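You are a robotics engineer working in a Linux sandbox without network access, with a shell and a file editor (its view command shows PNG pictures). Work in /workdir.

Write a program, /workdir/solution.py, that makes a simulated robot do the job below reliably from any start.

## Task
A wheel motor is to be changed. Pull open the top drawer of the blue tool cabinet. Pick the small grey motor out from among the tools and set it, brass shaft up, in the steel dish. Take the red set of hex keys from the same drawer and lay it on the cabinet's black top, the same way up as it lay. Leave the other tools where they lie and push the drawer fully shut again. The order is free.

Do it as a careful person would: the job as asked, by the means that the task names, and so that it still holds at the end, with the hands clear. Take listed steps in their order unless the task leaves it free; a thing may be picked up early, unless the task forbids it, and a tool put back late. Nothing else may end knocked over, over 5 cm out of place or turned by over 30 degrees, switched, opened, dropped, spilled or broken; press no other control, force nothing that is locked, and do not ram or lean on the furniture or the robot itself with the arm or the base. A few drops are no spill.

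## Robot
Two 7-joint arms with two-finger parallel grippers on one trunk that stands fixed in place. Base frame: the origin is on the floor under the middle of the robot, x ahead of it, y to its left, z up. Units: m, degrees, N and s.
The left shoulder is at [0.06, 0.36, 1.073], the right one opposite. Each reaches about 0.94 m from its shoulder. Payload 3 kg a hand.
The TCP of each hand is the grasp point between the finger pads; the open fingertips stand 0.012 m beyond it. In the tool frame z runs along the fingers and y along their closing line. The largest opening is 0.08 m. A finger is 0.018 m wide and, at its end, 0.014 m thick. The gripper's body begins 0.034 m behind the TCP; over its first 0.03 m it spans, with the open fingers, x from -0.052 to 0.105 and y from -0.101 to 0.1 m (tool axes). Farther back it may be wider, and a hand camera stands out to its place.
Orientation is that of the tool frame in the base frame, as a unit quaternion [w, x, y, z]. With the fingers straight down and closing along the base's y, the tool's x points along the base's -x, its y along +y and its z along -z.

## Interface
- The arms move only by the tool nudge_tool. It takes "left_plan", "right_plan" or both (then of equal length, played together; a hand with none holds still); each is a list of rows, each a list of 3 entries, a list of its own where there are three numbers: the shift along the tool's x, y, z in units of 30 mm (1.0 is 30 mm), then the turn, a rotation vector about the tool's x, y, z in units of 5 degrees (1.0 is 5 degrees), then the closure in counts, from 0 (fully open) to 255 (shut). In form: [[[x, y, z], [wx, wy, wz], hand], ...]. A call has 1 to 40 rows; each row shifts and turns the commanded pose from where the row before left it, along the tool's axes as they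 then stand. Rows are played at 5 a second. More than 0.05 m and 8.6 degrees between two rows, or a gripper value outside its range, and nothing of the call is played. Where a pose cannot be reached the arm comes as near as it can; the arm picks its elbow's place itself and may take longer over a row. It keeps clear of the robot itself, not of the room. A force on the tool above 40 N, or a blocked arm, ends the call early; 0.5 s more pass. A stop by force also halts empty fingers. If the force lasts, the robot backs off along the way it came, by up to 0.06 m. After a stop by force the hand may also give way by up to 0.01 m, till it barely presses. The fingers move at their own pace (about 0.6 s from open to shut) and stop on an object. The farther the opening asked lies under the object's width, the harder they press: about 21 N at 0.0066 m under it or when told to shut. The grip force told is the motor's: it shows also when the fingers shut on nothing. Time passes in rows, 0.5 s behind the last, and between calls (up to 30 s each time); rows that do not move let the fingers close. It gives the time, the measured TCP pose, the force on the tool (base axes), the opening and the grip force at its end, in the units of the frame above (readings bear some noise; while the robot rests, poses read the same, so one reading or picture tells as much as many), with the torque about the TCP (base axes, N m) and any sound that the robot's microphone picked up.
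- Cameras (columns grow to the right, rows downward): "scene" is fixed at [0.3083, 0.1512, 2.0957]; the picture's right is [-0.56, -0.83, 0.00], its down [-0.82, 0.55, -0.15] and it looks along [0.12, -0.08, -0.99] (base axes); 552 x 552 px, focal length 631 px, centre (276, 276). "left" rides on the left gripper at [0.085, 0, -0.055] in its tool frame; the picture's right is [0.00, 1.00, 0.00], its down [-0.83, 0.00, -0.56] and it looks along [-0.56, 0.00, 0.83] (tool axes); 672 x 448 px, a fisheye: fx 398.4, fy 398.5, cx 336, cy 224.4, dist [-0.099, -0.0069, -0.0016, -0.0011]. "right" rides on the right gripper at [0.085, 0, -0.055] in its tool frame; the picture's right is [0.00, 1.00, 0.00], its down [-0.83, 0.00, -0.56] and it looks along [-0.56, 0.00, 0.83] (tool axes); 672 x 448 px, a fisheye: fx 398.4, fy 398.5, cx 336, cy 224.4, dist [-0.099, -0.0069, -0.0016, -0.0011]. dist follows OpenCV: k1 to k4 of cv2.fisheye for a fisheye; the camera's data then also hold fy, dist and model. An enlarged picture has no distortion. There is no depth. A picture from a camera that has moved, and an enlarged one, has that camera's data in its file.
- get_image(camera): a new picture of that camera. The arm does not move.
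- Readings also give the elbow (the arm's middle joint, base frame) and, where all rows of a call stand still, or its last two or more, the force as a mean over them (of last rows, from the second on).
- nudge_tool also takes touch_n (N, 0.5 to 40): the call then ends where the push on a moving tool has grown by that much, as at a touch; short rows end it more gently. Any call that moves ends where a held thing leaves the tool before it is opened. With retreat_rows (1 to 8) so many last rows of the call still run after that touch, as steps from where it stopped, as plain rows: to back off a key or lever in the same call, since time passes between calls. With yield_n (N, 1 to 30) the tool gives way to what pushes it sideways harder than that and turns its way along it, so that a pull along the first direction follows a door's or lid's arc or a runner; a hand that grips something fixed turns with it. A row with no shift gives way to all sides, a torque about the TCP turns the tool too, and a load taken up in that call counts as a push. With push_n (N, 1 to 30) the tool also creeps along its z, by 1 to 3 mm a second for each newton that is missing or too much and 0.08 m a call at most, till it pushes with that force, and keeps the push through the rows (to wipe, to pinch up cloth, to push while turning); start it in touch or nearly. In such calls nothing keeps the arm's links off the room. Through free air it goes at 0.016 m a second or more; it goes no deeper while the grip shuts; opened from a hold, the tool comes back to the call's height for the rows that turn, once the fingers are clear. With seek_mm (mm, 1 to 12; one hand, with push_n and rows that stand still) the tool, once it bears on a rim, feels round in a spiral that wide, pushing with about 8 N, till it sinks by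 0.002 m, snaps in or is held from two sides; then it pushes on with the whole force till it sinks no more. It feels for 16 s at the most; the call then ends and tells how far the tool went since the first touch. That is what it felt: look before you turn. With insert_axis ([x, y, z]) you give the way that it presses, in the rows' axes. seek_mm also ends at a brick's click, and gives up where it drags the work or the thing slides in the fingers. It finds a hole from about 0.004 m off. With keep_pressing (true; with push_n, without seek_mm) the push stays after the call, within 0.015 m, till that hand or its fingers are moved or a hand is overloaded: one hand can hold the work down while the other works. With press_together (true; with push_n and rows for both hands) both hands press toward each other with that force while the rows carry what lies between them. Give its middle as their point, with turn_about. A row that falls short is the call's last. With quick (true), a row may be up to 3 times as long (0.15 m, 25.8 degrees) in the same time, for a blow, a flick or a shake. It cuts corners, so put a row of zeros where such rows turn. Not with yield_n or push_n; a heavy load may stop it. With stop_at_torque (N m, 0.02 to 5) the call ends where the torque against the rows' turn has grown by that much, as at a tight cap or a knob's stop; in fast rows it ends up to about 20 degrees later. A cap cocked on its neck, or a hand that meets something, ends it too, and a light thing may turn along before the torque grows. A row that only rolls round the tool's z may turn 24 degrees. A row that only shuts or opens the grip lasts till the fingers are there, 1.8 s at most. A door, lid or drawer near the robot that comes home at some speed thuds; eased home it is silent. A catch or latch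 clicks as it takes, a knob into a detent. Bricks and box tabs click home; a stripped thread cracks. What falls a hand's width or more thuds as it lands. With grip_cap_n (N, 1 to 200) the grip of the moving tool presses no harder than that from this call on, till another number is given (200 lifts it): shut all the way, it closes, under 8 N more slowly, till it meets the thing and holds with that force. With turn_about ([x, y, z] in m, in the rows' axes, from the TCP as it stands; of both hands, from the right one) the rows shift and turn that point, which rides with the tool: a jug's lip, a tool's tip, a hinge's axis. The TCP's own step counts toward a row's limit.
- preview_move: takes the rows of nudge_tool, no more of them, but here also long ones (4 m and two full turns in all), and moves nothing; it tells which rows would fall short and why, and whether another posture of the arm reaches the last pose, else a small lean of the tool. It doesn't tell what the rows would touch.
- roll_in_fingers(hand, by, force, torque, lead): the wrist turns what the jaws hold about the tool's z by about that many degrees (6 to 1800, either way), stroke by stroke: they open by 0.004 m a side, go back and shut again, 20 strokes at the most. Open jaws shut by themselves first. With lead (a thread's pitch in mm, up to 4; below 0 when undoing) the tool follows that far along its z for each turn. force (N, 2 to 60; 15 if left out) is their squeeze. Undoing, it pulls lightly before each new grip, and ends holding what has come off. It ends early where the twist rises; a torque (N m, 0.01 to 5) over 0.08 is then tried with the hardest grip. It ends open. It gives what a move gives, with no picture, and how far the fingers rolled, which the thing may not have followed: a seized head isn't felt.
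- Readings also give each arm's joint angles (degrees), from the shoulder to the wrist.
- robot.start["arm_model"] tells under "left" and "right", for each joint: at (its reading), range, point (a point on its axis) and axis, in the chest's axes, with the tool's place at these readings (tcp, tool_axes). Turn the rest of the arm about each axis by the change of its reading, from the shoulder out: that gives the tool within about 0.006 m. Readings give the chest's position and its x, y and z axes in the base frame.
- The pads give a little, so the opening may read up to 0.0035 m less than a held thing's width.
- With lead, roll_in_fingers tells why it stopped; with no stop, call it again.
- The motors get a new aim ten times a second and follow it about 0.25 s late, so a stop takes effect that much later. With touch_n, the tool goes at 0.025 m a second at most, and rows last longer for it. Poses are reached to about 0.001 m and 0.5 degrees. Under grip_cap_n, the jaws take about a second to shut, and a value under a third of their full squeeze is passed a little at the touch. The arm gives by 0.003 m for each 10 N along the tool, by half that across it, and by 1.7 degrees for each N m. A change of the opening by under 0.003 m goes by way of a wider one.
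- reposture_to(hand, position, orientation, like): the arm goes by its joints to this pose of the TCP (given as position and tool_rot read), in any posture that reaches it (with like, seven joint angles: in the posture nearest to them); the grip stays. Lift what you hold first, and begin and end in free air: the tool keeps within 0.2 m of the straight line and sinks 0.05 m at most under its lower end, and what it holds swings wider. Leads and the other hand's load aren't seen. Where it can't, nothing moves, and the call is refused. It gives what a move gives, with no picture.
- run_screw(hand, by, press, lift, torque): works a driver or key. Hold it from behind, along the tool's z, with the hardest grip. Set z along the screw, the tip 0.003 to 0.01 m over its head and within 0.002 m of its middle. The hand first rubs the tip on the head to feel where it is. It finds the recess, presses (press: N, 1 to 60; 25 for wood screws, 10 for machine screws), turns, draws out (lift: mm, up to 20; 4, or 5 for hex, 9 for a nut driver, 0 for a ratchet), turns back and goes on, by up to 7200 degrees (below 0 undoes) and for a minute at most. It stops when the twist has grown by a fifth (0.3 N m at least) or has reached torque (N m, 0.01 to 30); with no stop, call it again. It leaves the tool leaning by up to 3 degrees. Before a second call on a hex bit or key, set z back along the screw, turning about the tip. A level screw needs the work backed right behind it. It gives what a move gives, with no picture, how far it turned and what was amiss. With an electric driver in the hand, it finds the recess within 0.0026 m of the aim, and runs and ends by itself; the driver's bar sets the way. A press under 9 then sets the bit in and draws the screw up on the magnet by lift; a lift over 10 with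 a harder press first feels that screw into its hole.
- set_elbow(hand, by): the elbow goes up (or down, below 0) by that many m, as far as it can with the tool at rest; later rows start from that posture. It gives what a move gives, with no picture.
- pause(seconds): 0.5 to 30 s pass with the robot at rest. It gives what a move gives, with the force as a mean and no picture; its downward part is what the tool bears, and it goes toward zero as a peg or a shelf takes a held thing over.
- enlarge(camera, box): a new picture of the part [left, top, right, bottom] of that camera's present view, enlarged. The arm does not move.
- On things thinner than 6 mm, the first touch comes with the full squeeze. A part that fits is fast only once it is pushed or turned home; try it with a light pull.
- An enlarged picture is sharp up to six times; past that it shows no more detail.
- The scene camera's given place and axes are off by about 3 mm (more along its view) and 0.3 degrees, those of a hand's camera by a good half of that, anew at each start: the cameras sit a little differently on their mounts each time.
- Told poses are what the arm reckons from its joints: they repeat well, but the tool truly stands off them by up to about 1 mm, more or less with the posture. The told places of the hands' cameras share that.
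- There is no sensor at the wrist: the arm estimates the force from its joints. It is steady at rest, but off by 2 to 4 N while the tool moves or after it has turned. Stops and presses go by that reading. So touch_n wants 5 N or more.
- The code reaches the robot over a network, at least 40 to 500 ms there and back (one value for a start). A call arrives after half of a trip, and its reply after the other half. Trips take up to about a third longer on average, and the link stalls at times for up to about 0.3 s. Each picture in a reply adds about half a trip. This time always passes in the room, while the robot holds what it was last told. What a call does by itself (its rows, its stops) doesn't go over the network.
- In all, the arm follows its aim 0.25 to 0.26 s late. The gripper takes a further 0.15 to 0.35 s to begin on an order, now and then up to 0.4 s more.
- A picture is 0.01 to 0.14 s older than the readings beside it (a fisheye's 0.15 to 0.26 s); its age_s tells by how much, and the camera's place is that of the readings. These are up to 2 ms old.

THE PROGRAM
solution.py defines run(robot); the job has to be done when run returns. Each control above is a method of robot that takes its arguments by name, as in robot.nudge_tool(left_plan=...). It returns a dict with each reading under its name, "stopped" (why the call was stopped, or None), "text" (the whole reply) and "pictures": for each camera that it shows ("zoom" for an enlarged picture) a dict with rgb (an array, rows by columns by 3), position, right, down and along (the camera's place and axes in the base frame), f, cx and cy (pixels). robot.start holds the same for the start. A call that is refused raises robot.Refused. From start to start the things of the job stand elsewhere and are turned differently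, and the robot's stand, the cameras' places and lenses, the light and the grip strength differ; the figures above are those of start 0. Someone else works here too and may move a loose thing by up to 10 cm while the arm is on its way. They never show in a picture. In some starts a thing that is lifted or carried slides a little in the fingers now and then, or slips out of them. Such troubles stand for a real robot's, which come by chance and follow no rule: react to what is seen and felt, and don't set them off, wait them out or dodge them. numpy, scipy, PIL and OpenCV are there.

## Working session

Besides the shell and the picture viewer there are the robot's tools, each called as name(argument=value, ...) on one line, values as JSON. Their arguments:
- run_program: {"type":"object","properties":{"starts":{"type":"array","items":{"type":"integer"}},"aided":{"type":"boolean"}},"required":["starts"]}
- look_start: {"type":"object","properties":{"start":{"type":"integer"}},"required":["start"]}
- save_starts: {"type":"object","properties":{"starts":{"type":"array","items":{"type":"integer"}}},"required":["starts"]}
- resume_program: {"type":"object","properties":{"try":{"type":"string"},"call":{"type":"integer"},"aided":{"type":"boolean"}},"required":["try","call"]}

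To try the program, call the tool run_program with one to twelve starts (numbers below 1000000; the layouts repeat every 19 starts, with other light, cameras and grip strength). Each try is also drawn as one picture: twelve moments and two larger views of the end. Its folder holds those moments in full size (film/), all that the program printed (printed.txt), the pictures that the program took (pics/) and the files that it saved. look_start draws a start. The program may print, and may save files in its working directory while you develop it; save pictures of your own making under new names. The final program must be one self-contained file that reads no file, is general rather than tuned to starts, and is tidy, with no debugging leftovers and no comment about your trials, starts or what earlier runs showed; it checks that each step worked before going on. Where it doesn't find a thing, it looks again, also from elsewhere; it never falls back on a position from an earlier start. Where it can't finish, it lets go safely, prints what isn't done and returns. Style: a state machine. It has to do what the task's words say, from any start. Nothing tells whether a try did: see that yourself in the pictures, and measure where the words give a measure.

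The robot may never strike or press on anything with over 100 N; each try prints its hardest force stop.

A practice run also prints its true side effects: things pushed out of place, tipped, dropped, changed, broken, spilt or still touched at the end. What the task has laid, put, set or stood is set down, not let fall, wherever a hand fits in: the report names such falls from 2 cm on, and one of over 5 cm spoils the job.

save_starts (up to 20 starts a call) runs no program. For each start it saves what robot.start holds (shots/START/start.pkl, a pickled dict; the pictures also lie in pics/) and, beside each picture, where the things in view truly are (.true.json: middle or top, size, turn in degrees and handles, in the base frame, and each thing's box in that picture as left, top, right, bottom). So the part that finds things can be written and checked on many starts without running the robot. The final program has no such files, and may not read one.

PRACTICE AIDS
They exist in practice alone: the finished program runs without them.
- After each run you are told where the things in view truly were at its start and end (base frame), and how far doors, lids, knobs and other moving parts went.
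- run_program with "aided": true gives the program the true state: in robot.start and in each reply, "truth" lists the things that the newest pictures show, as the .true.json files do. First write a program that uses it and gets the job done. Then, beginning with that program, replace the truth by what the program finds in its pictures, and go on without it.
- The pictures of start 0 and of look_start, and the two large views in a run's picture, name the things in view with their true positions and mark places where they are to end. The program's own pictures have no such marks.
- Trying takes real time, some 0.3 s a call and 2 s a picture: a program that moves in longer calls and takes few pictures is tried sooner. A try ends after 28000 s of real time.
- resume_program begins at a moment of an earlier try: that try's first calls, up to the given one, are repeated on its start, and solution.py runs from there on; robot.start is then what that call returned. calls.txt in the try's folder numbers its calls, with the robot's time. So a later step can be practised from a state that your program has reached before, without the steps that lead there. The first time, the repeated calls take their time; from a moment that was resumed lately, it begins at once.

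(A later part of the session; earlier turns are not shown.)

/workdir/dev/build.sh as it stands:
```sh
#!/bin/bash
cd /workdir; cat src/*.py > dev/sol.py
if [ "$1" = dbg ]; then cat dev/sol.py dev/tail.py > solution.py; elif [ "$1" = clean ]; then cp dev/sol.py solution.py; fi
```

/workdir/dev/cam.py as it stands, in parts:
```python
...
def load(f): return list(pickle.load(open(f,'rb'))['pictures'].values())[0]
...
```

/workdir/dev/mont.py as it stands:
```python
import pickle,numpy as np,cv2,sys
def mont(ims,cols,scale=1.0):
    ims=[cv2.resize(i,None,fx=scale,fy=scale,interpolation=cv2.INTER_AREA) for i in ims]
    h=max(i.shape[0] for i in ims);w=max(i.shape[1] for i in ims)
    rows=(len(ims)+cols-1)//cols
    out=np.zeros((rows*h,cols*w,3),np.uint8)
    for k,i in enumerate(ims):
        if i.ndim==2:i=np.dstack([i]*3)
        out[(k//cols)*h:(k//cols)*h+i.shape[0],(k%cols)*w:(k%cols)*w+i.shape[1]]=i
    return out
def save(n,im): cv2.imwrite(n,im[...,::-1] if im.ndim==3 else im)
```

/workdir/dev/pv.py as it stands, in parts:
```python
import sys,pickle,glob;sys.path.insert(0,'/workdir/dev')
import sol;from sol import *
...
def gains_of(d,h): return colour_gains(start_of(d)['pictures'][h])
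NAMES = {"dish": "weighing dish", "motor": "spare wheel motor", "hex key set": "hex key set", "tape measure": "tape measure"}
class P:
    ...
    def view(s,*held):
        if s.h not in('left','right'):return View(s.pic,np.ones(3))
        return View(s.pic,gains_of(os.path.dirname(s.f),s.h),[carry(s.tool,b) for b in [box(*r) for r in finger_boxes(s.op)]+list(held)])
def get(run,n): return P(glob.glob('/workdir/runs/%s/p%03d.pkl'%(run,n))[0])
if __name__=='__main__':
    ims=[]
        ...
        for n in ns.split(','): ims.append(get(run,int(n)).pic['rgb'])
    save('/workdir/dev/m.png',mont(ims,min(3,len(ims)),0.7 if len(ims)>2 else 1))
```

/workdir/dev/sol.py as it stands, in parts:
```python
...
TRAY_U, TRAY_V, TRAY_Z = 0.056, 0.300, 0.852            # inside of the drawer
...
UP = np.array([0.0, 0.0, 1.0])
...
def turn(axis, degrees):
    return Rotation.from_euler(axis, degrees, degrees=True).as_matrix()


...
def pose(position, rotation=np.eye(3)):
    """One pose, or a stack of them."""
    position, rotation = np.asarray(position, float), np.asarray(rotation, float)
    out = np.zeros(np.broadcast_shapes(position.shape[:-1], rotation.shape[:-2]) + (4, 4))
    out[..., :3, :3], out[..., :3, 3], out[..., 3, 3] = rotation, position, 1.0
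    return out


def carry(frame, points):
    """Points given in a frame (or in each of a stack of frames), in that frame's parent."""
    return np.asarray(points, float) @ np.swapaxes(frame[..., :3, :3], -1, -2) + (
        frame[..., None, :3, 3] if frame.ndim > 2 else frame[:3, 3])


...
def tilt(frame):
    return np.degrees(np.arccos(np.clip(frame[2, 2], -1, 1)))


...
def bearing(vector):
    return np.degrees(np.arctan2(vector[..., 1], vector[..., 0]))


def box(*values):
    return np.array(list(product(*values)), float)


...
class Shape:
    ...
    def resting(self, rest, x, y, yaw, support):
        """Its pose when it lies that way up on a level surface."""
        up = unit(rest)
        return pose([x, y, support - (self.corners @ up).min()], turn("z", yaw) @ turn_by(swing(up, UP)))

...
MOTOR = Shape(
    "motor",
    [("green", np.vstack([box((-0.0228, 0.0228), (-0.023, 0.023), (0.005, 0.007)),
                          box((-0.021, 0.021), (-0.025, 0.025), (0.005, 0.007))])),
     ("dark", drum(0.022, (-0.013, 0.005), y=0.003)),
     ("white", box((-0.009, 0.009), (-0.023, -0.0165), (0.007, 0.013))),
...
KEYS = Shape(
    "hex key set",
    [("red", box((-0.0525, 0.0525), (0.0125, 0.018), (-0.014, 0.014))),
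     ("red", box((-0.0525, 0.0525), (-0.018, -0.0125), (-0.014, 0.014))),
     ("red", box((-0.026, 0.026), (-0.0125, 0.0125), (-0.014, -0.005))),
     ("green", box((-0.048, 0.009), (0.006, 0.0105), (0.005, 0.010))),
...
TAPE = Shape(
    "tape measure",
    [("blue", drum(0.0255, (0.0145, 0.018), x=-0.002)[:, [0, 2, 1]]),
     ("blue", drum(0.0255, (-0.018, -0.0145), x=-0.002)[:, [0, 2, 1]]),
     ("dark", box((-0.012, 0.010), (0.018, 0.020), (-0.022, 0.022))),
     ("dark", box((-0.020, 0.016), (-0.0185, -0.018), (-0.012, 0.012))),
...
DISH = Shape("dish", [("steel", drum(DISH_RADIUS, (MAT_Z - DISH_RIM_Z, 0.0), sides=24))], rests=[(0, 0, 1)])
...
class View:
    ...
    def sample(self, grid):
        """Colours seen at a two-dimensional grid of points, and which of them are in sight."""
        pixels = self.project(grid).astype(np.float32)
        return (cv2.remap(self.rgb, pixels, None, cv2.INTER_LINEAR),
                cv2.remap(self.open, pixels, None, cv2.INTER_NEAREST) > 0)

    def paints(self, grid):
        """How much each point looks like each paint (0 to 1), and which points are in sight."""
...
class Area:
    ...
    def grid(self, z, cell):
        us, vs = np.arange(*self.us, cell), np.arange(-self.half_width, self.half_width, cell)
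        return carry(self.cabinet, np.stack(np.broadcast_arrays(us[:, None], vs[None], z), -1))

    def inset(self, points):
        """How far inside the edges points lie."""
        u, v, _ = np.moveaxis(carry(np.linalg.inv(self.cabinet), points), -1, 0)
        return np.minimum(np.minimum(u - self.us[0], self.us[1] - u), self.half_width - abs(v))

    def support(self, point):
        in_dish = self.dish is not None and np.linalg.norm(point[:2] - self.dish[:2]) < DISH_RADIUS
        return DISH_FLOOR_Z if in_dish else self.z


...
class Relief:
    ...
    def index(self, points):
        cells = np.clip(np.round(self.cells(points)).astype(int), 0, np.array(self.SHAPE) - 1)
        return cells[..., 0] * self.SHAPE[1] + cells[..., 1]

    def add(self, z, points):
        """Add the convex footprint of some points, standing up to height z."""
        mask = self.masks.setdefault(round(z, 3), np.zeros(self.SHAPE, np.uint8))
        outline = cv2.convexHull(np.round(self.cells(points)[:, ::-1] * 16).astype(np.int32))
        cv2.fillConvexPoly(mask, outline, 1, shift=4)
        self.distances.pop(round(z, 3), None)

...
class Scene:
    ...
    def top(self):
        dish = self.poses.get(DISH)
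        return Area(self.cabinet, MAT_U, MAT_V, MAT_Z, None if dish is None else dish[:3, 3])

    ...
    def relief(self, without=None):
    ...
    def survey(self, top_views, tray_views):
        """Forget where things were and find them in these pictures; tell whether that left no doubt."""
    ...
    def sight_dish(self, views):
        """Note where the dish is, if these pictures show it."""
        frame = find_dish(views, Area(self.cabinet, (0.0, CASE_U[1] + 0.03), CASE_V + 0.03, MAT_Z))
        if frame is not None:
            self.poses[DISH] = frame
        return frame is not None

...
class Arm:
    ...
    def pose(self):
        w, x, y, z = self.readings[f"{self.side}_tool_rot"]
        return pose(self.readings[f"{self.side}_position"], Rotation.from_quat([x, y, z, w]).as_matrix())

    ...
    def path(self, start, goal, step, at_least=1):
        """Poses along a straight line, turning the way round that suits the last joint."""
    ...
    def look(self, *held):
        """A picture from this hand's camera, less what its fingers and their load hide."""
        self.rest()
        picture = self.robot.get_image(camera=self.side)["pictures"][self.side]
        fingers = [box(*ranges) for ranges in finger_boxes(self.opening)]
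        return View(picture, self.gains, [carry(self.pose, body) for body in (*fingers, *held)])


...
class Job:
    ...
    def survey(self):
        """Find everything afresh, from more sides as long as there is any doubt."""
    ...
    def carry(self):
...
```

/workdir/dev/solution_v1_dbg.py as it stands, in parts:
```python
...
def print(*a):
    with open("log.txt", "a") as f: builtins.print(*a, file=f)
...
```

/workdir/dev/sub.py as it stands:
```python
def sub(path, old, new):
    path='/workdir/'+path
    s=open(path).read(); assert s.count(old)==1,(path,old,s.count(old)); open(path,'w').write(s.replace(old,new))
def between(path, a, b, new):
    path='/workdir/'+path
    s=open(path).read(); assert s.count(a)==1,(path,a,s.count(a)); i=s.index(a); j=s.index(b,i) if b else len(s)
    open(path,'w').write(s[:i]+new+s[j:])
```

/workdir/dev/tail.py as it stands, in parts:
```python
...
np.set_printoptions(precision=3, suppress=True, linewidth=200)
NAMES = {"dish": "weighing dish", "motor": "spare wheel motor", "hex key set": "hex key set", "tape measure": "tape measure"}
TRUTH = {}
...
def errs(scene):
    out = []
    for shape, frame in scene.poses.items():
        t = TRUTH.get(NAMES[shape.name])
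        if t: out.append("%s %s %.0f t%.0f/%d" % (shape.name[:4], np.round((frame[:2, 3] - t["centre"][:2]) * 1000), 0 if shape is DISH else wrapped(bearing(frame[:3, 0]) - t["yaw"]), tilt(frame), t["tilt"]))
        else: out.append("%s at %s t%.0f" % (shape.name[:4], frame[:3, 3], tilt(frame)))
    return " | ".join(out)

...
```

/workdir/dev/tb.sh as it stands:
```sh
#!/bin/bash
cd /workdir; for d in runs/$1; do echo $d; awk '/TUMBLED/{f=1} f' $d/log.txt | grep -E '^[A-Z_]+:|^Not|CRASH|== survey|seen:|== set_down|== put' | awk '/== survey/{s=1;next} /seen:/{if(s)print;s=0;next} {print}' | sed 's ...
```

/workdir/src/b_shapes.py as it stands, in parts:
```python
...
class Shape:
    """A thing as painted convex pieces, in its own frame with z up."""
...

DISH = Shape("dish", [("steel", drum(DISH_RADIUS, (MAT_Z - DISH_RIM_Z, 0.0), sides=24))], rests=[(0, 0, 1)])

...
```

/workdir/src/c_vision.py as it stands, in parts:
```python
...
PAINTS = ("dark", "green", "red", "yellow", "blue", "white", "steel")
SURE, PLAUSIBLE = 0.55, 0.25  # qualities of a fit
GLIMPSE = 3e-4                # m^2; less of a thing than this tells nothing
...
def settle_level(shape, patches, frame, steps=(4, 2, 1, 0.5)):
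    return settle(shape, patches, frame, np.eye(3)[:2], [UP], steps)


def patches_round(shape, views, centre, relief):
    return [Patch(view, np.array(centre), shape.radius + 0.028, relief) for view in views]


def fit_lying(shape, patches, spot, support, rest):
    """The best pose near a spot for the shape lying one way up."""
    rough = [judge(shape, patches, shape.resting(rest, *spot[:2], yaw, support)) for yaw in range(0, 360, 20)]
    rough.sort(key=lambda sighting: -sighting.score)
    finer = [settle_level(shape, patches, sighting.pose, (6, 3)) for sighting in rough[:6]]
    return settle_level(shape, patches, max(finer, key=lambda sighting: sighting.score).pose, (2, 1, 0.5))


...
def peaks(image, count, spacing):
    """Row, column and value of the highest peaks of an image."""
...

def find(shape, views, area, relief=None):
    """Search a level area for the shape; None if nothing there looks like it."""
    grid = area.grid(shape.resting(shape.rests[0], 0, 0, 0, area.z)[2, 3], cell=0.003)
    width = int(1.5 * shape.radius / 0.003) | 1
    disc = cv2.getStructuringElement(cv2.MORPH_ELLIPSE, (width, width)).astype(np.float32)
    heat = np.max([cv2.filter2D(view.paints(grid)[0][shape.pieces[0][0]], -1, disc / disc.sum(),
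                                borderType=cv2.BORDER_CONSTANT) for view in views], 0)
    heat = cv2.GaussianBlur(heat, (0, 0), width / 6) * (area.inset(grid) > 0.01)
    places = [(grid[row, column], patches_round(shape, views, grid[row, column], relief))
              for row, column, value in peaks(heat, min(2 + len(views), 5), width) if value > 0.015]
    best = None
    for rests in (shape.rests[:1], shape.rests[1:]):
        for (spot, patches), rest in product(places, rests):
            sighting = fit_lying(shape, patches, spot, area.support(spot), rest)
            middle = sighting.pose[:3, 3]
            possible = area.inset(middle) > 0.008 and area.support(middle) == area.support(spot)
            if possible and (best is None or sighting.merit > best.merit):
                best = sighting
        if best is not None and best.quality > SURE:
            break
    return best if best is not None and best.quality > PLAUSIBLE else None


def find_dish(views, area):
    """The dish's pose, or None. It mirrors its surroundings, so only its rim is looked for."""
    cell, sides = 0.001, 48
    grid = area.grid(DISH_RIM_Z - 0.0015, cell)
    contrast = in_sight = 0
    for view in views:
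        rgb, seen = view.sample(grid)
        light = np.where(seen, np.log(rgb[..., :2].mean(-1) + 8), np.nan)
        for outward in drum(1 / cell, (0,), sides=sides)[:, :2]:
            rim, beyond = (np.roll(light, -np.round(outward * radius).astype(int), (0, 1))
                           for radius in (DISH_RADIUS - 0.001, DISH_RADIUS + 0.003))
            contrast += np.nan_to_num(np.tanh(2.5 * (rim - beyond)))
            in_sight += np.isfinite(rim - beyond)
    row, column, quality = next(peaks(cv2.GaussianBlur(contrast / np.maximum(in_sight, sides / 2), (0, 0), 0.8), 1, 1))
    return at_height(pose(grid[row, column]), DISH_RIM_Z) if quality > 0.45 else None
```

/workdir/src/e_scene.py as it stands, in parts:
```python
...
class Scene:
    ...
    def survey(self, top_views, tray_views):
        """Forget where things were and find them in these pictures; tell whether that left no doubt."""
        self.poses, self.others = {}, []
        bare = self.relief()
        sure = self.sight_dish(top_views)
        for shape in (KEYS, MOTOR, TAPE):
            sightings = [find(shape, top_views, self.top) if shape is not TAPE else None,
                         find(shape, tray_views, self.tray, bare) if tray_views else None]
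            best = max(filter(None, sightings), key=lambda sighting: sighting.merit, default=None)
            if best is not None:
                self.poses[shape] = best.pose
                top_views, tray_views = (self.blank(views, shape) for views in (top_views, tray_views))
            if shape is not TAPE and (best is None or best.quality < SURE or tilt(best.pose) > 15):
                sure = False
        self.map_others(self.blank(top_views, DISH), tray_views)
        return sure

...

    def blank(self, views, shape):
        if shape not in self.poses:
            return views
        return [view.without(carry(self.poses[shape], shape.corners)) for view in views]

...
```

```bash
cd /workdir && cat > dev/t13.py <<'E'
# replay all the surveys of some runs
import sys,re,time;sys.path.insert(0,'/workdir/dev')
from pv import *
def surveys(d):
    out=[];cur=None
    for l in open(d+'/log.txt'):
        if l.startswith('=='):
            cur=[] if 'survey' in l else None
            if cur is not None: out.append(cur)
        elif cur is not None and 'get_image' in l: cur.append(int(l.split()[0][1:]))
    return out
def replay(d,ns):
    ps=[P('%s/p%03d.pkl'%(d,n)) for n in ns]
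    if not ps: return None
    sc=ps[0].scene; per=3 if sc.travel>0.1 else 1; top=[];tray=[]
    for k in range(0,len(ps)-per+1,per):
        tray+=[p.view() for p in ps[k:k+per-1]];top.append(ps[k+per-1].view())
        sure=sc.survey(top,tray)
        if sure: break
    T=ps[-1].T;bad=[];tum=False
    for sh in (MOTOR,KEYS,DISH):
        t=T.get(NAMES[sh.name])
        if t is None: continue
        tum|=t['tilt']>15
        if sh not in sc.poses: bad.append(sh.name[:4]+' MISSING t%d'%t['tilt']);continue
        f=sc.poses[sh];e=np.linalg.norm(f[:2,3]-t['centre'][:2])
        if e>0.007 or abs(tilt(f)-t['tilt'])>15: bad.append('%s e%.0f t%.0f/%d'%(sh.name[:4],e*1e3,tilt(f),t['tilt']))
    return sure,len(top),tum,bad
def one(a):
    t0=time.process_time();r=replay(*a);return a,r,time.process_time()-t0
if __name__=='__main__':
    from multiprocessing import Pool
    cv2.setNumThreads(1)
    jobs=[(d,ns) for pat in sys.argv[1:] for d in sorted(glob.glob('/workdir/runs/'+pat)) for ns in surveys(d) if ns]
    n=0;cpu=0;nt=0
    with Pool(2) as p:
        for (d,ns),(sure,rounds,tum,bad),c in p.imap(one,jobs):
            n+=1;cpu+=c;nt+=tum
            if bad or (not tum and (not sure or rounds>1)): print(d[14:],ns[:1],len(ns),'sure' if sure else 'unsure',rounds,bad,flush=True)
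    print(n,'surveys',nt,'tumbled; cpu %.1f'%(cpu/n))
E
export OMP_NUM_THREADS=1; ls runs | tail -12; (time python dev/t13.py '021_start25' '021_start13' '021_start27' '020*') 2>&1 | tail -30
```

```text
019_start15
019_start17
019_start24
019_start27
020_start13
020_start15
020_start17
020_start27
021_start13
021_start15
021_start25
021_start27
Still running in the background as job /tmp/bash_jobs.1000/d13c99fcf6bb (pid 5210).
```

```bash
cd /workdir && tail -22 /tmp/bash_jobs.1000/d13c99fcf6bb/stdout; cat > dev/t14.py <<'E'
import sys;sys.path.insert(0,'/workdir/dev')
from pv import *
ps=[get('021_start25',n) for n in (293,302,311)];ims=[];ims2=[]
for p in ps:
    v=p.view();g=p.scene.top.grid(0.973,0.0015);print(v.origin,v.black,gains_of('/workdir/runs/021_start25',p.h))
    rgb,seen=v.sample(g);ims.append(np.clip(rgb*2,0,255).astype(np.uint8)[::-1,::-1]);ims2.append(np.repeat((v.paints(g)[0]['green']*255).astype(np.uint8)[::-1,::-1,None],3,2))
save('/workdir/dev/m.png',mont(ims+ims2,3,1))
E
python dev/t14.py
```

```text
019_start15
019_start17
019_start24
019_start27
020_start13
020_start15
020_start17
020_start27
021_start13
021_start15
021_start25
021_start27
021_start25 [52] 9 sure 3 ['hex  e444 t0/90']
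021_start25 [287] 9 unsure 3 ['moto MISSING t85']
79 surveys 54 tumbled; cpu 24.7

real	16m45.892s
user	32m23.453s
sys	0m5.304s
[0.471 0.056 1.282] 32.76699447631836 [1.084 1.097 1.137]
[ 0.546 -0.104  1.206] 36.07829284667969 [1.084 1.097 1.137]
[0.525 0.196 1.197] 36.6639404296875 [1.084 1.097 1.137]
```

View /workdir/dev/m.png

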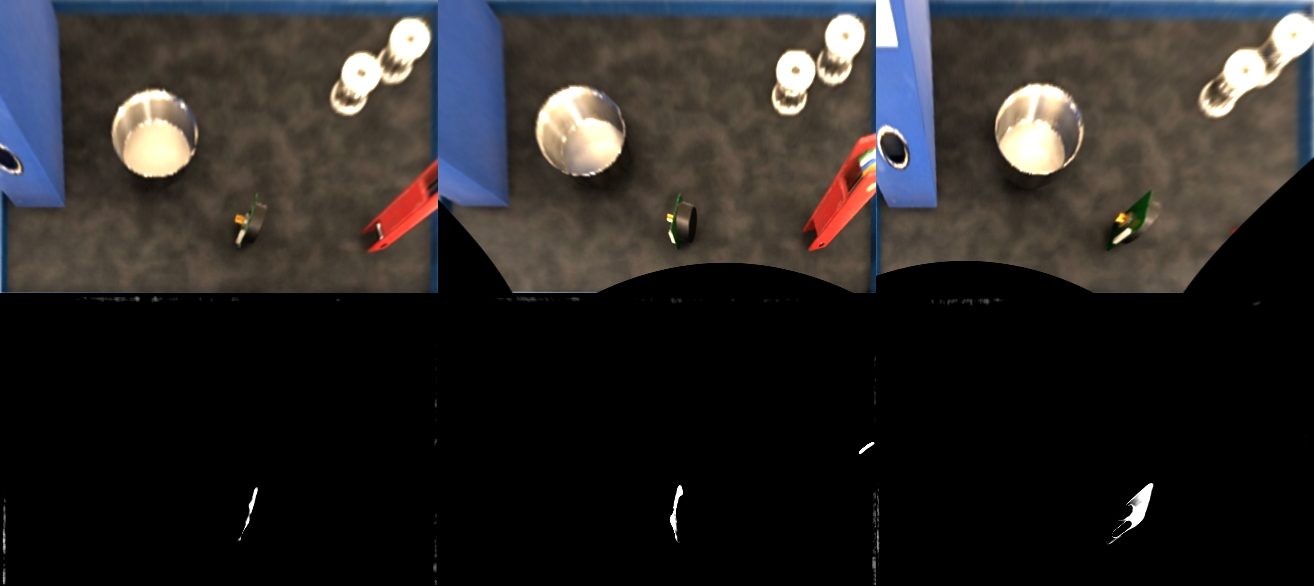

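```bash
cd /workdir && cat > /tmp/e.py <<'E'
import sys;sys.path.insert(0,'/workdir/dev')
from sub import *
s=open('src/c_vision.py').read()
a=s.index('def find(shape');b=s.index('def find_dish')
s=s[:a]+'''def likely_spots(shape, views, area, rest):
    """Where the shape's first paint shows most, at the height that it has with that way up."""
    paint, corners = shape.pieces[0]
    grid = area.grid(carry(shape.resting(rest, 0, 0, 0, area.z), corners)[:, 2].mean(), cell=0.003)
    width = int(1.5 * shape.radius / 0.003) | 1
    disc = cv2.getStructuringElement(cv2.MORPH_ELLIPSE, (width, width)).astype(np.float32)
    heat = cv2.filter2D(sum(view.paints(grid)[0][paint] for view in views), -1, disc / disc.sum(),
                        borderType=cv2.BORDER_CONSTANT)
    heat = cv2.GaussianBlur(heat, (0, 0), width / 6) * (area.inset(grid) > 0.01)
    return [grid[row, column] for row, column, value in peaks(heat, min(2 + len(views), 5), width) if value > 0.015]


def find(shape, views, area, relief=None):
    """Search a level area for the shape, lying any way up; None if nothing there looks like it."""
    best = None
    for rest in shape.rests:
        for spot in likely_spots(shape, views, area, rest):
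            if best and best.quality > CERTAIN and np.linalg.norm(spot - best.pose[:3, 3]) > 2 * shape.radius:
                continue
            sighting = fit_lying(shape, patches_round(shape, views, spot, relief), spot, area.support(spot), rest)
            middle = sighting.pose[:3, 3]
            possible = area.inset(middle) > 0.008 and area.support(middle) == area.support(spot)
            if possible and (best is None or sighting.merit > best.merit):
                best = sighting
    return best if best and best.quality > PLAUSIBLE else None


'''+s[b:]
s=s.replace('SURE, PLAUSIBLE = 0.55, 0.25  # qualities of a fit','CERTAIN, SURE, PLAUSIBLE = 0.7, 0.55, 0.25  # qualities of a fit')
open('src/c_vision.py','w').write(s)
E
python /tmp/e.py; dev/build.sh; cat > dev/t15.py <<'E'
# margins: for each survey (first round), merit of each rest at the true place and best false place
import sys,re,time;sys.path.insert(0,'/workdir/dev')
from t13 import *
def margins(a):
    d,ns=a;ps=[P('%s/p%03d.pkl'%(d,n)) for n in ns];sc=ps[0].scene;per=3 if sc.travel>0.1 else 1
    tray=[p.view() for p in ps[:per-1]];top=[ps[per-1].view()];T=ps[-1].T;bare=sc.relief();sc.sight_dish(top);out=[]
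    for sh in (KEYS,MOTOR):
        t=T.get(NAMES[sh.name]);
        if t is None: continue
        right,wrong,false=[],[],[]
        for views,area,rel in ((top,sc.top,None),(tray,sc.tray,bare)):
            if not views: continue
            for rest in sh.rests:
                for spot in likely_spots(sh,views,area,rest):
                    here=np.linalg.norm(spot-t['centre'])<0.07
                    if not here and sh is MOTOR and rest!=sh.rests[0]: continue
                    s=fit_lying(sh,patches_round(sh,views,spot,rel),spot,area.support(spot),rest)
                    (false if not here else right if abs(tilt(s.pose)-t['tilt'])<15 else wrong).append((round(s.merit*1e4,1),round(s.quality,2),round(tilt(s.pose))))
        f=lambda l:tuple(map(float,max(l,default=(0,0,0))))
        out.append((sh.name[:4],'top' if t['centre'][2]>0.95 else 'tray',t['tilt'],f(right),f(wrong),f(false),d[14:],ns[0]))
    return out
if __name__=='__main__':
    from multiprocessing import Pool
    cv2.setNumThreads(1)
    jobs=[(d,ns) for pat in sys.argv[2:] for d in sorted(glob.glob('/workdir/runs/'+pat)) for ns in surveys(d) if ns]
    with Pool(2) as p: res=[x for r in p.imap(margins,jobs) for x in r]
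    pickle.dump(res,open(sys.argv[1],'wb'))
E
export OMP_NUM_THREADS=1; time python dev/t15.py dev/marg.pkl '016*' '017*' '018*'
```

```text
real	7m0.147s
user	13m45.732s
sys	0m2.153s
```

```bash
cd /workdir && cat > dev/t16.py <<'E'
import pickle,sys,numpy as np
R=pickle.load(open(sys.argv[1],'rb'))
for n in('hex ','moto'):
  for w in('tray','top'):
    r=[x for x in R if x[0]==n and x[1]==w]
    if not r: continue
    print(n,w,len(r),'right q min %.2f 10%% %.2f'%(min(x[3][1] for x in r),np.percentile([x[3][1] for x in r],10)),'false q max %.2f'%max(x[5][1] for x in r))
    for k,nm in((4,'wrong'),(5,'false')):
        for x in sorted(r,key=lambda x:-x[k][0]/max(x[3][0],1e-3))[:2]: print('   ',nm,x[3],x[k],x[6:])
E
python dev/t16.py dev/marg.pkl
```

```text
hex  tray 56 right q min 0.54 10% 0.67 false q max 0.71
    wrong (43.9, 0.68, 0.0) (15.3, 0.4, 180.0) ('018_start32', 58)
    wrong (41.0, 0.65, 0.0) (14.2, 0.39, 180.0) ('016_start13', 58)
    false (32.1, 0.6, 0.0) (28.3, 0.6, 0.0) ('017_start29', 53)
    false (40.9, 0.72, 0.0) (33.0, 0.71, 0.0) ('017_start26', 25)
hex  top 96 right q min 0.48 10% 0.64 false q max 0.78
    wrong (27.4, 0.78, 0.0) (14.4, 0.56, 180.0) ('016_start16', 107)
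    wrong (27.0, 0.77, 0.0) (13.5, 0.54, 180.0) ('018_start35', 85)
    false (13.5, 0.67, 0.0) (18.4, 0.53, 180.0) ('018_start39', 58)
    false (9.3, 0.54, 0.0) (11.9, 0.49, 180.0) ('016_start11', 85)
moto tray 73 right q min 0.35 10% 0.76 false q max 0.40
    wrong (4.7, 0.35, 0.0) (2.9, 0.33, 90.0) ('018_start42', 50)
    wrong (6.8, 0.42, 0.0) (3.8, 0.33, 72.0) ('017_start23', 25)
    false (4.7, 0.35, 0.0) (0.7, 0.23, 0.0) ('018_start42', 50)
    false (5.8, 0.39, 0.0) (0.5, 0.23, 0.0) ('018_start42', 23)
moto top 79 right q min 0.58 10% 0.66 false q max 0.25
    wrong (8.3, 0.65, 0.0) (5.6, 0.54, 72.0) ('016_start13', 108)
    wrong (5.9, 0.61, 0.0) (3.9, 0.81, 153.0) ('017_start29', 199)
    false (9.3, 0.79, 0.0) (0.9, 0.25, 0.0) ('016_start10', 128)
    false (13.4, 0.92, 0.0) (0.0, 0.0, 0.0) ('016_start11', 85)
```

```bash
cd /workdir && cat > dev/t17.py <<'E'
import sys;sys.path.insert(0,'/workdir/dev')
from t13 import *
ims=[]
for run,n in (('017_start29', 53),('017_start26', 25),('018_start39', 58),('016_start11', 85)):
    ps=[get(run,n+3*k) for k in range(3)];sc=ps[0].scene;tray=[p.view() for p in ps[:2]];top=[ps[2].view()];bare=sc.relief();sh=KEYS;t=ps[-1].T[NAMES[sh.name]]
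    print(run,t['centre'],{k:v['centre'] for k,v in ps[-1].T.items() if 'plier' in k})
    for views,area,rel in ((top,sc.top,None),(tray,sc.tray,bare)):
        for rest in sh.rests:
            for spot in likely_spots(sh,views,area,rest):
                s=fit_lying(sh,patches_round(sh,views,spot,rel),spot,area.support(spot),rest)
                if s.merit>9e-4: print('   ',rest,spot,s.pose[:3,3],'q %.2f merit %.1f inset %.3f'%(s.quality,s.merit*1e4,area.inset(s.pose[:3,3])))
    ims+=[p.pic['rgb'] for p in ps]
save('/workdir/dev/m.png',mont(ims[6:],3,0.7))
E
python dev/t17.py; diff dev/src_v1/e_scene.py src/e_scene.py | head -60
```

```text
017_start29 [0.428, -0.147, 0.866] {'pliers': [0.544, 0.275, 0.86]}
    (0, 0, 1) [ 0.417 -0.158  0.866] [ 0.423 -0.152  0.866] q 0.60 merit 32.1 inset 0.048
    (0, 0, 1) [ 0.474 -0.092  0.866] [ 0.427 -0.147  0.866] q 0.60 merit 28.3 inset 0.053
    (0, 0, -1) [ 0.417 -0.158  0.866] [ 0.426 -0.148  0.866] q 0.34 merit 10.6 inset 0.052
017_start26 [0.35, -0.18, 0.866] {'pliers': [0.478, 0.149, 0.86]}
    (0, 0, 1) [ 0.345 -0.186  0.866] [ 0.351 -0.181  0.866] q 0.72 merit 40.9 inset 0.057
    (0, 0, 1) [ 0.411 -0.129  0.866] [ 0.352 -0.181  0.866] q 0.71 merit 33.0 inset 0.058
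018_start39 [0.724, 0.134, 0.974] {'pliers': [0.599, 0.149, 0.86]}
    (0, 0, 1) [0.711 0.128 0.974] [0.728 0.133 0.974] q 0.67 merit 13.5 inset 0.089
    (0, 0, 1) [0.597 0.177 0.866] [0.599 0.181 0.866] q 0.49 merit 16.3 inset 0.052
    (0, 0, 1) [0.573 0.261 0.866] [0.597 0.177 0.866] q 0.51 merit 9.3 inset 0.053
    (0, 0, 1) [0.594 0.09  0.866] [0.599 0.184 0.866] q 0.74 merit 15.6 inset 0.051
    (0, 1, 0) [0.588 0.174 0.885] [0.595 0.184 0.87 ] q 0.41 merit 10.8 inset 0.055
    (0, 1, 0) [0.564 0.09  0.885] [0.594 0.186 0.87 ] q 0.67 merit 12.9 inset 0.057
    (0, -1, 0) [0.603 0.18  0.855] [0.595 0.184 0.87 ] q 0.41 merit 12.4 inset 0.056
    (0, -1, 0) [0.6   0.093 0.855] [0.594 0.184 0.87 ] q 0.65 merit 13.2 inset 0.057
    (0, 0, -1) [0.597 0.177 0.866] [0.6   0.182 0.866] q 0.53 merit 18.4 inset 0.051
    (0, 0, -1) [0.573 0.261 0.866] [0.597 0.178 0.866] q 0.53 merit 10.5 inset 0.053
    (0, 0, -1) [0.594 0.09  0.866] [0.6   0.185 0.866] q 0.74 merit 15.3 inset 0.051
016_start11 [0.75, -0.222, 0.974] {'pliers': [0.613, 0.149, 0.86]}
    (0, 0, 1) [ 0.744 -0.214  0.974] [ 0.754 -0.227  0.974] q 0.54 merit 9.3 inset 0.101
    (0, 0, 1) [0.621 0.183 0.866] [0.617 0.183 0.866] q 0.43 merit 9.3 inset 0.034
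    (0, 0, -1) [0.621 0.183 0.866] [0.618 0.183 0.866] q 0.49 merit 11.9 inset 0.033
    (0, 0, -1) [0.624 0.096 0.866] [0.615 0.185 0.866] q 0.66 merit 9.7 inset 0.036
    (0, 0, -1) [0.546 0.138 0.866] [0.617 0.185 0.866] q 0.51 merit 10.7 inset 0.033
29a30
>         self.ways_up = {MOTOR: UP}  # each part's own direction that is to point up in the end
55c56
<         """Forget where things were, and find them in these pictures."""
---
>         """Forget where things were and find them in these pictures; tell whether that left no doubt."""
58c59
<         self.sight_dish(top_views)
---
>         sure = self.sight_dish(top_views)
65a67,68
>             if shape is not TAPE and (best is None or best.quality < SURE or tilt(best.pose) > 15):
>                 sure = False
66a70
>         return sure
100a105,111
>     def way_up(self, part):
>         """The part's own direction that points up now."""
>         return self.poses[part][2, :3]
> 
>     def is_tipped(self, part):
>         return part in self.ways_up and part.regrasps(self.way_up(part), self.ways_up[part]) > 0
> 
104c115
<         if frame is None or tilt(frame) > 15 or frame[2, 3] < MAT_Z:
---
>         if frame is None or self.is_tipped(part) or frame[2, 3] < MAT_Z:
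```

View /workdir/dev/m.png

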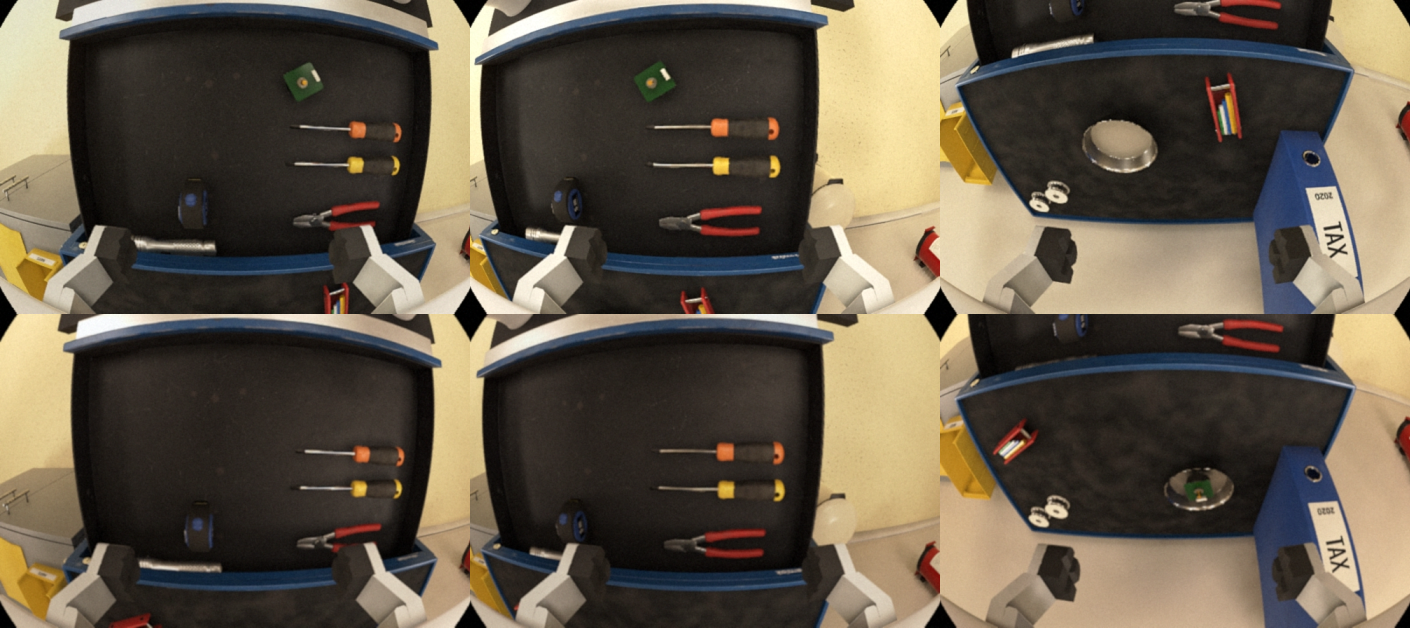

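```bash
cd /workdir && grep seen runs/018_start39/log.txt | cut -c1-130; cat > dev/t18.py <<'E'
import sys;sys.path.insert(0,'/workdir/dev')
from t13 import *
ims=[];seen=set()
for d in sorted(glob.glob('/workdir/runs/01[678]*')):
    ns=surveys(d)[0];p=P('%s/p%03d.pkl'%(d,ns[1]));t=p.T.get('pliers')
    k=int(d.split('start')[1])%19
    if k in seen or not t: continue
    seen.add(k);print(k,t['centre'],t['yaw'],t.get('size'),end=' | ')
    if len(ims)<4:
        F=pose(t['centre'],turn('z',t['yaw']));xs=np.arange(-0.1,0.1,0.00033);ys=np.arange(0.05,-0.05,-0.00033)
        g=carry(F,np.stack(np.broadcast_arrays(xs[None],ys[:,None],0.002),-1));im=np.clip(p.view().sample(g)[0]*1.5,0,255).astype(np.uint8).copy()
        for x in range(-10,11):
            for y in range(-5,6): cv2.circle(im,(int((x*0.01+0.1)/0.00033),int((0.05-y*0.01)/0.00033)),2 if x%5==0 and y%5==0 else 1,(0,255,255),-1)
        ims.append(im)
save('/workdir/dev/m.png',mont(ims,2,1))
E
python dev/t18.py
```

```text
  seen: dish [-3.  1.] 0 t0/0 | hex  [-1. -0.] -0 t0/0 | moto [-1.  1.] 1 t0/0 | tape [-3.  1.] -0 t0/1 cpu 1.8
  seen: dish [-3.  1.] 0 t0/0 | hex  [-5. -0.] -0 t0/0 | moto [-1.  1.] 1 t0/0 | tape [-3.  1.] -0 t0/1 cpu 0.4
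  seen: dish [-3.  1.] 0 t0/0 | hex  [-314. -269.] -39 t0/0 | moto [-1.  1.] 1 t0/0 | tape [-3.  1.] -0 t0/1 cpu 0.1
  seen: dish [-1. -3.] 0 t0/0 | hex  [-125.   47.] 79 t180/0 | moto [-2. -2.] -0 t0/0 | tape [-2. -2.] 0 t0/1 cpu 3.5
  seen: dish [-1. -3.] 0 t0/0 | hex  [-125.   47.] 79 t180/0 | moto [0. 1.] -1 t0/0 | tape [-2. -2.] 0 t0/1 cpu 0.7
  seen: dish [-0.  1.] 0 t0/0 | hex  [-125.   47.] 79 t180/0 | moto [-411.   95.] 13 t0/0 | tape [-2. -2.] 0 t0/1 cpu 0.2
  seen: dish [-3. -0.] 0 t0/0 | hex  [1. 1.] -1 t0/0 | moto [8. 1.] -1 t0/0 | tape [-3.  1.] 0 t0/1 cpu 1.0
  seen: dish [-3. -0.] 0 t0/0 | hex  [-1.  0.] -1 t0/0 | moto [8. 1.] -2 t0/0 cpu 0.4
10 [0.543, 0.275, 0.86] -90.0 [0.173, 0.04, 0.016] | 11 [0.613, 0.149, 0.86] -90.0 [0.173, 0.04, 0.016] | 13 [0.494, 0.169, 0.86] -90.0 [0.173, 0.04, 0.016] | 14 [0.583, 0.199, 0.86] -90.0 [0.173, 0.04, 0.016] | 15 [0.492, 0.118, 0.86] -90.0 [0.173, 0.04, 0.016] | 16 [0.505, 0.249, 0.86] -90.0 [0.173, 0.04, 0.016] | 17 [0.543, 0.217, 0.86] -90.0 [0.173, 0.04, 0.016] | 18 [0.493, 0.282, 0.86] -90.0 [0.173, 0.04, 0.016] | 3 [0.606, 0.199, 0.86] -90.0 [0.173, 0.04, 0.016] | 0 [0.495, 0.249, 0.86] -90.0 [0.173, 0.04, 0.016] | 1 [0.6, 0.149, 0.86] -90.0 [0.173, 0.04, 0.016] | 2 [0.512, 0.149, 0.86] -90.0 [0.173, 0.04, 0.016] | 4 [0.544, 0.234, 0.86] -90.0 [0.173, 0.04, 0.016] | 5 [0.494, 0.185, 0.86] -90.0 [0.173, 0.04, 0.016] | 6 [0.61, 0.149, 0.86] -90.0 [0.173, 0.04, 0.016] | 7 [0.478, 0.149, 0.86] -90.0 [0.173, 0.04, 0.016] | 8 [0.557, 0.199, 0.86] -90.0 [0.173, 0.04, 0.016] | 9 [0.543, 0.285, 0.86] -90.0 [0.173, 0.04, 0.016] | 12 [0.47, 0.199, 0.86] -90.0 [0.173, 0.04, 0.016] | 
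```

View /workdir/dev/m.png

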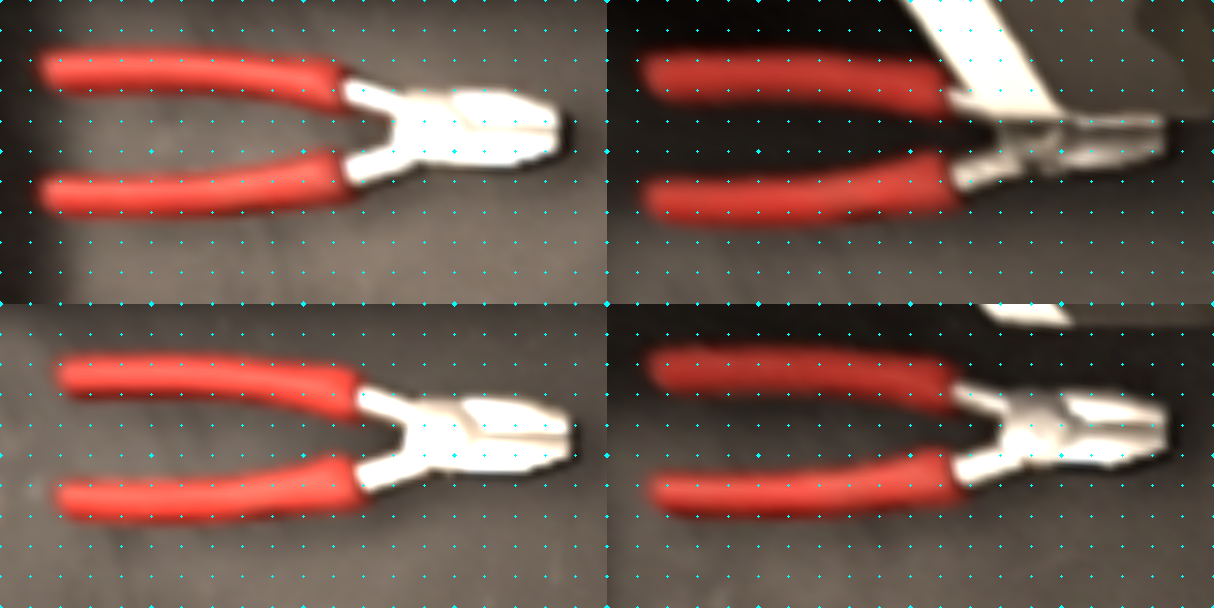

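```bash
cd /workdir && cat > /tmp/e.py <<'E'
import sys;sys.path.insert(0,'/workdir/dev')
from sub import *
sub('src/b_shapes.py','''DISH = Shape(''','''PLIERS = Shape(
    "pliers",
    [("red", np.vstack([box((x,), (side * (y - 0.0035), side * (y + 0.0035)), (-0.006, 0.006)) for x, y in ends]))
     for side in (-1, 1) for ends in (((-0.050, 0.020), (0.016, 0.020)), ((0.016, 0.020), (0.048, 0.0145)))]
    + [("steel", box((0.066, 0.110), (-0.009, 0.009), (-0.004, 0.004)))],
    rests=[(0, 0, 1)])

DISH = Shape(''')
sub('src/c_vision.py','int(1.5 * shape.radius / 0.003) | 1','int(min(1.5 * shape.radius, 0.085) / 0.003) | 1')
E
python /tmp/e.py; dev/build.sh; cat > dev/t19.py <<'E'
import sys;sys.path.insert(0,'/workdir/dev')
from t13 import *
def one(a):
    d,ns=a;ps=[P('%s/p%03d.pkl'%(d,n)) for n in ns[:2]];sc=ps[0].scene
    if sc.travel<0.1: return None
    tray=[p.view() for p in ps];bare=sc.relief();t=ps[-1].T['pliers'];c=np.add(t['centre'],[0,0.035,0]);right=[];false=[]
    for spot in likely_spots(PLIERS,tray,sc.tray,UP):
        s=fit_lying(PLIERS,patches_round(PLIERS,tray,spot,bare),spot,TRAY_Z,UP);e=np.linalg.norm(s.pose[:3,3]-c)
        (right if e<0.025 else false).append((round(s.merit*1e4,1),round(s.quality,2),round(e*1e3),round(bearing(s.pose[:3,0]))))
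    f=lambda l:tuple(map(float,max(l,default=(0,0,0,0))))
    return f(right),f(false),d[14:],ns[0]
from multiprocessing import Pool
cv2.setNumThreads(1)
jobs=[(d,ns) for d in sorted(glob.glob('/workdir/runs/01[678]*')) for ns in surveys(d) if ns]
with Pool(2) as p: R=[r for r in p.imap(one,jobs) if r]
print(len(R),np.percentile([r[0][1] for r in R],[0,5,25,50]))
for r in sorted(R,key=lambda r:r[0][1])[:5]:print(r)
for r in sorted(R,key=lambda r:-r[1][1])[:5]:print(r)
for r in sorted(R,key=lambda r:-r[1][0]/max(r[0][0],0.01))[:5]:print(r)
E
export OMP_NUM_THREADS=1; time python dev/t19.py
```

```text
119 [0.69  0.769 0.945 0.96 ]
((26.6, 0.69, 8.0, 95.0), (1.0, 0.19, 29.0, 19.0), '017_start30', 52)
((26.2, 0.7, 8.0, -87.0), (0.4, 0.08, 306.0, -68.0), '017_start30', 25)
((31.6, 0.71, 9.0, -90.0), (0.8, 0.12, 212.0, -43.0), '017_start20', 53)
((28.2, 0.73, 7.0, -89.0), (0.0, 0.0, 0.0, 0.0), '016_start11', 52)
((30.2, 0.75, 7.0, -89.0), (0.4, 0.08, 306.0, -68.0), '016_start11', 25)
((68.7, 0.97, 9.0, -90.0), (29.2, 0.71, 414.0, 169.0), '018_start32', 58)
((68.4, 0.98, 10.0, -90.0), (23.7, 0.63, 393.0, -177.0), '016_start15', 58)
((36.4, 0.98, 7.0, -90.0), (14.8, 0.55, 503.0, -143.0), '017_start27', 58)
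((68.3, 0.97, 9.0, -90.0), (17.9, 0.53, 418.0, 168.0), '016_start13', 58)
((63.9, 0.97, 9.0, -90.0), (14.6, 0.53, 402.0, -145.0), '017_start26', 58)
((68.7, 0.97, 9.0, -90.0), (29.2, 0.71, 414.0, 169.0), '018_start32', 58)
((36.4, 0.98, 7.0, -90.0), (14.8, 0.55, 503.0, -143.0), '017_start27', 58)
((68.4, 0.98, 10.0, -90.0), (23.7, 0.63, 393.0, -177.0), '016_start15', 58)
((34.9, 0.79, 6.0, -89.0), (10.6, 0.48, 503.0, -145.0), '017_start27', 25)
((68.3, 0.97, 9.0, -90.0), (17.9, 0.53, 418.0, 168.0), '016_start13', 58)
real	0m26.356s
user	0m50.466s
sys	0m1.330s
```

```bash
cd /workdir && cat > /tmp/e.py <<'E'
import sys;sys.path.insert(0,'/workdir/dev')
from sub import *
sub('src/e_scene.py','''        sure = self.sight_dish(top_views)
''','''        sure = self.sight_dish(top_views)
        self.sight_pliers(tray_views, bare)
        tray_views = self.blank(tray_views, PLIERS)
''')
sub('src/e_scene.py','''            sightings = [find(shape, top_views, self.top) if shape is not TAPE else None,
                         find(shape, tray_views, self.tray, bare) if tray_views else None]
''','''            sightings = [find(shape, tray_views, self.tray, bare),
                         find(shape, top_views, self.top) if shape is not TAPE else None]
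''')
sub('src/e_scene.py','''    def blank(self''','''    def sight_pliers(self, views, relief):
        """Note where the pliers lie, so that their two red handles are not taken for the key set."""
        pliers = find(PLIERS, views, self.tray, relief)
        if pliers and pliers.quality > SURE:
            spot = pliers.pose[:3, 3]
            patches = patches_round(KEYS, views, spot, relief)
            if all(fit_lying(KEYS, patches, spot, TRAY_Z, rest).merit < pliers.merit for rest in KEYS.rests):
                self.poses[PLIERS] = pliers.pose

    def blank(self''')
sub('src/c_vision.py','''    for rest in shape.rests:
        for spot in likely''','''    for rest in shape.rests if views else ():
        for spot in likely''')
sub('dev/tail.py','"tape measure": "tape measure"}','"tape measure": "tape measure", "pliers": "pliers"}')
sub('dev/tail.py','''    for shape, frame in scene.poses.items():
''','''    for shape, frame in scene.poses.items():
        if shape is PLIERS: continue
''')
E
python /tmp/e.py; dev/build.sh; export OMP_NUM_THREADS=1; time python dev/t13.py '016*' '017*' '018*' 2>&1 | tail -40
```

```text
016_start11 [85] 3 unsure 1 []
017_start20 [131] 1 sure 1 ['hex  e9 t0/0']
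017_start23 [25] 3 unsure 1 []
017_start23 [52] 3 unsure 1 []
017_start23 [81] 3 unsure 1 []
017_start23 [101] 1 unsure 1 []
017_start24 [108] 1 sure 1 ['hex  e12 t0/0']
017_start26 [58] 3 unsure 1 ['hex  e15 t0/0']
017_start29 [53] 3 sure 1 ['hex  e7 t0/0']
017_start30 [85] 3 unsure 1 []
018_start31 [93] 3 sure 1 ['hex  e8 t0/0']
018_start31 [113] 1 sure 1 ['hex  e7 t0/0']
018_start36 [133] 3 sure 1 ['hex  e8 t0/0']
018_start37 [106] 1 sure 1 ['moto e8 t0/0', 'dish e7 t0/0']
018_start42 [23] 3 unsure 1 ['moto e8 t0/0']
018_start42 [50] 3 unsure 1 ['moto e8 t0/0']
152 surveys 0 tumbled; cpu 4.7
real	5m57.334s
user	11m46.171s
sys	0m1.580s
```

```bash
cd /workdir && cat > /tmp/e.py <<'E'
import sys;sys.path.insert(0,'/workdir/dev')
from sub import *
sub('src/c_vision.py','''frame, np.eye(3)[:2], [UP], steps)''','''frame, turn("z", bearing(frame[:3, 0])).T[:2], [UP], steps)''')
E
python /tmp/e.py; dev/build.sh; export OMP_NUM_THREADS=1; time python dev/t13.py '016*' '017*' '018*' 2>&1 | tail -40; python - <<'E'
import sys;sys.path.insert(0,'/workdir/dev')
from t13 import *
for d,n in (('021_start25',52),('021_start25',287),('021_start15',239)):
    print(d,one(('/workdir/runs/'+d,list(range(n,n+27,3))))[1:])
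E
```

```text
016_start11 [85] 3 unsure 1 []
017_start23 [25] 3 unsure 1 []
017_start23 [52] 3 unsure 1 []
017_start23 [81] 3 unsure 1 []
017_start23 [101] 1 unsure 1 []
017_start30 [85] 3 unsure 1 []
018_start37 [106] 1 sure 1 ['moto e8 t0/0', 'dish e7 t0/0']
018_start42 [23] 3 unsure 1 ['moto e9 t0/0']
018_start42 [50] 3 unsure 1 ['moto e8 t0/0']
152 surveys 0 tumbled; cpu 4.6
021_start25 ((False, 3, True, []), 39.038766281)
021_start25 ((False, 3, True, []), 26.648885297)
021_start15 ((False, 3, True, []), 26.333219373999995)
real	6m0.022s
user	11m44.640s
sys	0m1.661s
```

```bash
cd /workdir && dev/build.sh dbg && python -c "import ast;ast.parse(open('solution.py').read())"
```

```text
(no output)
```

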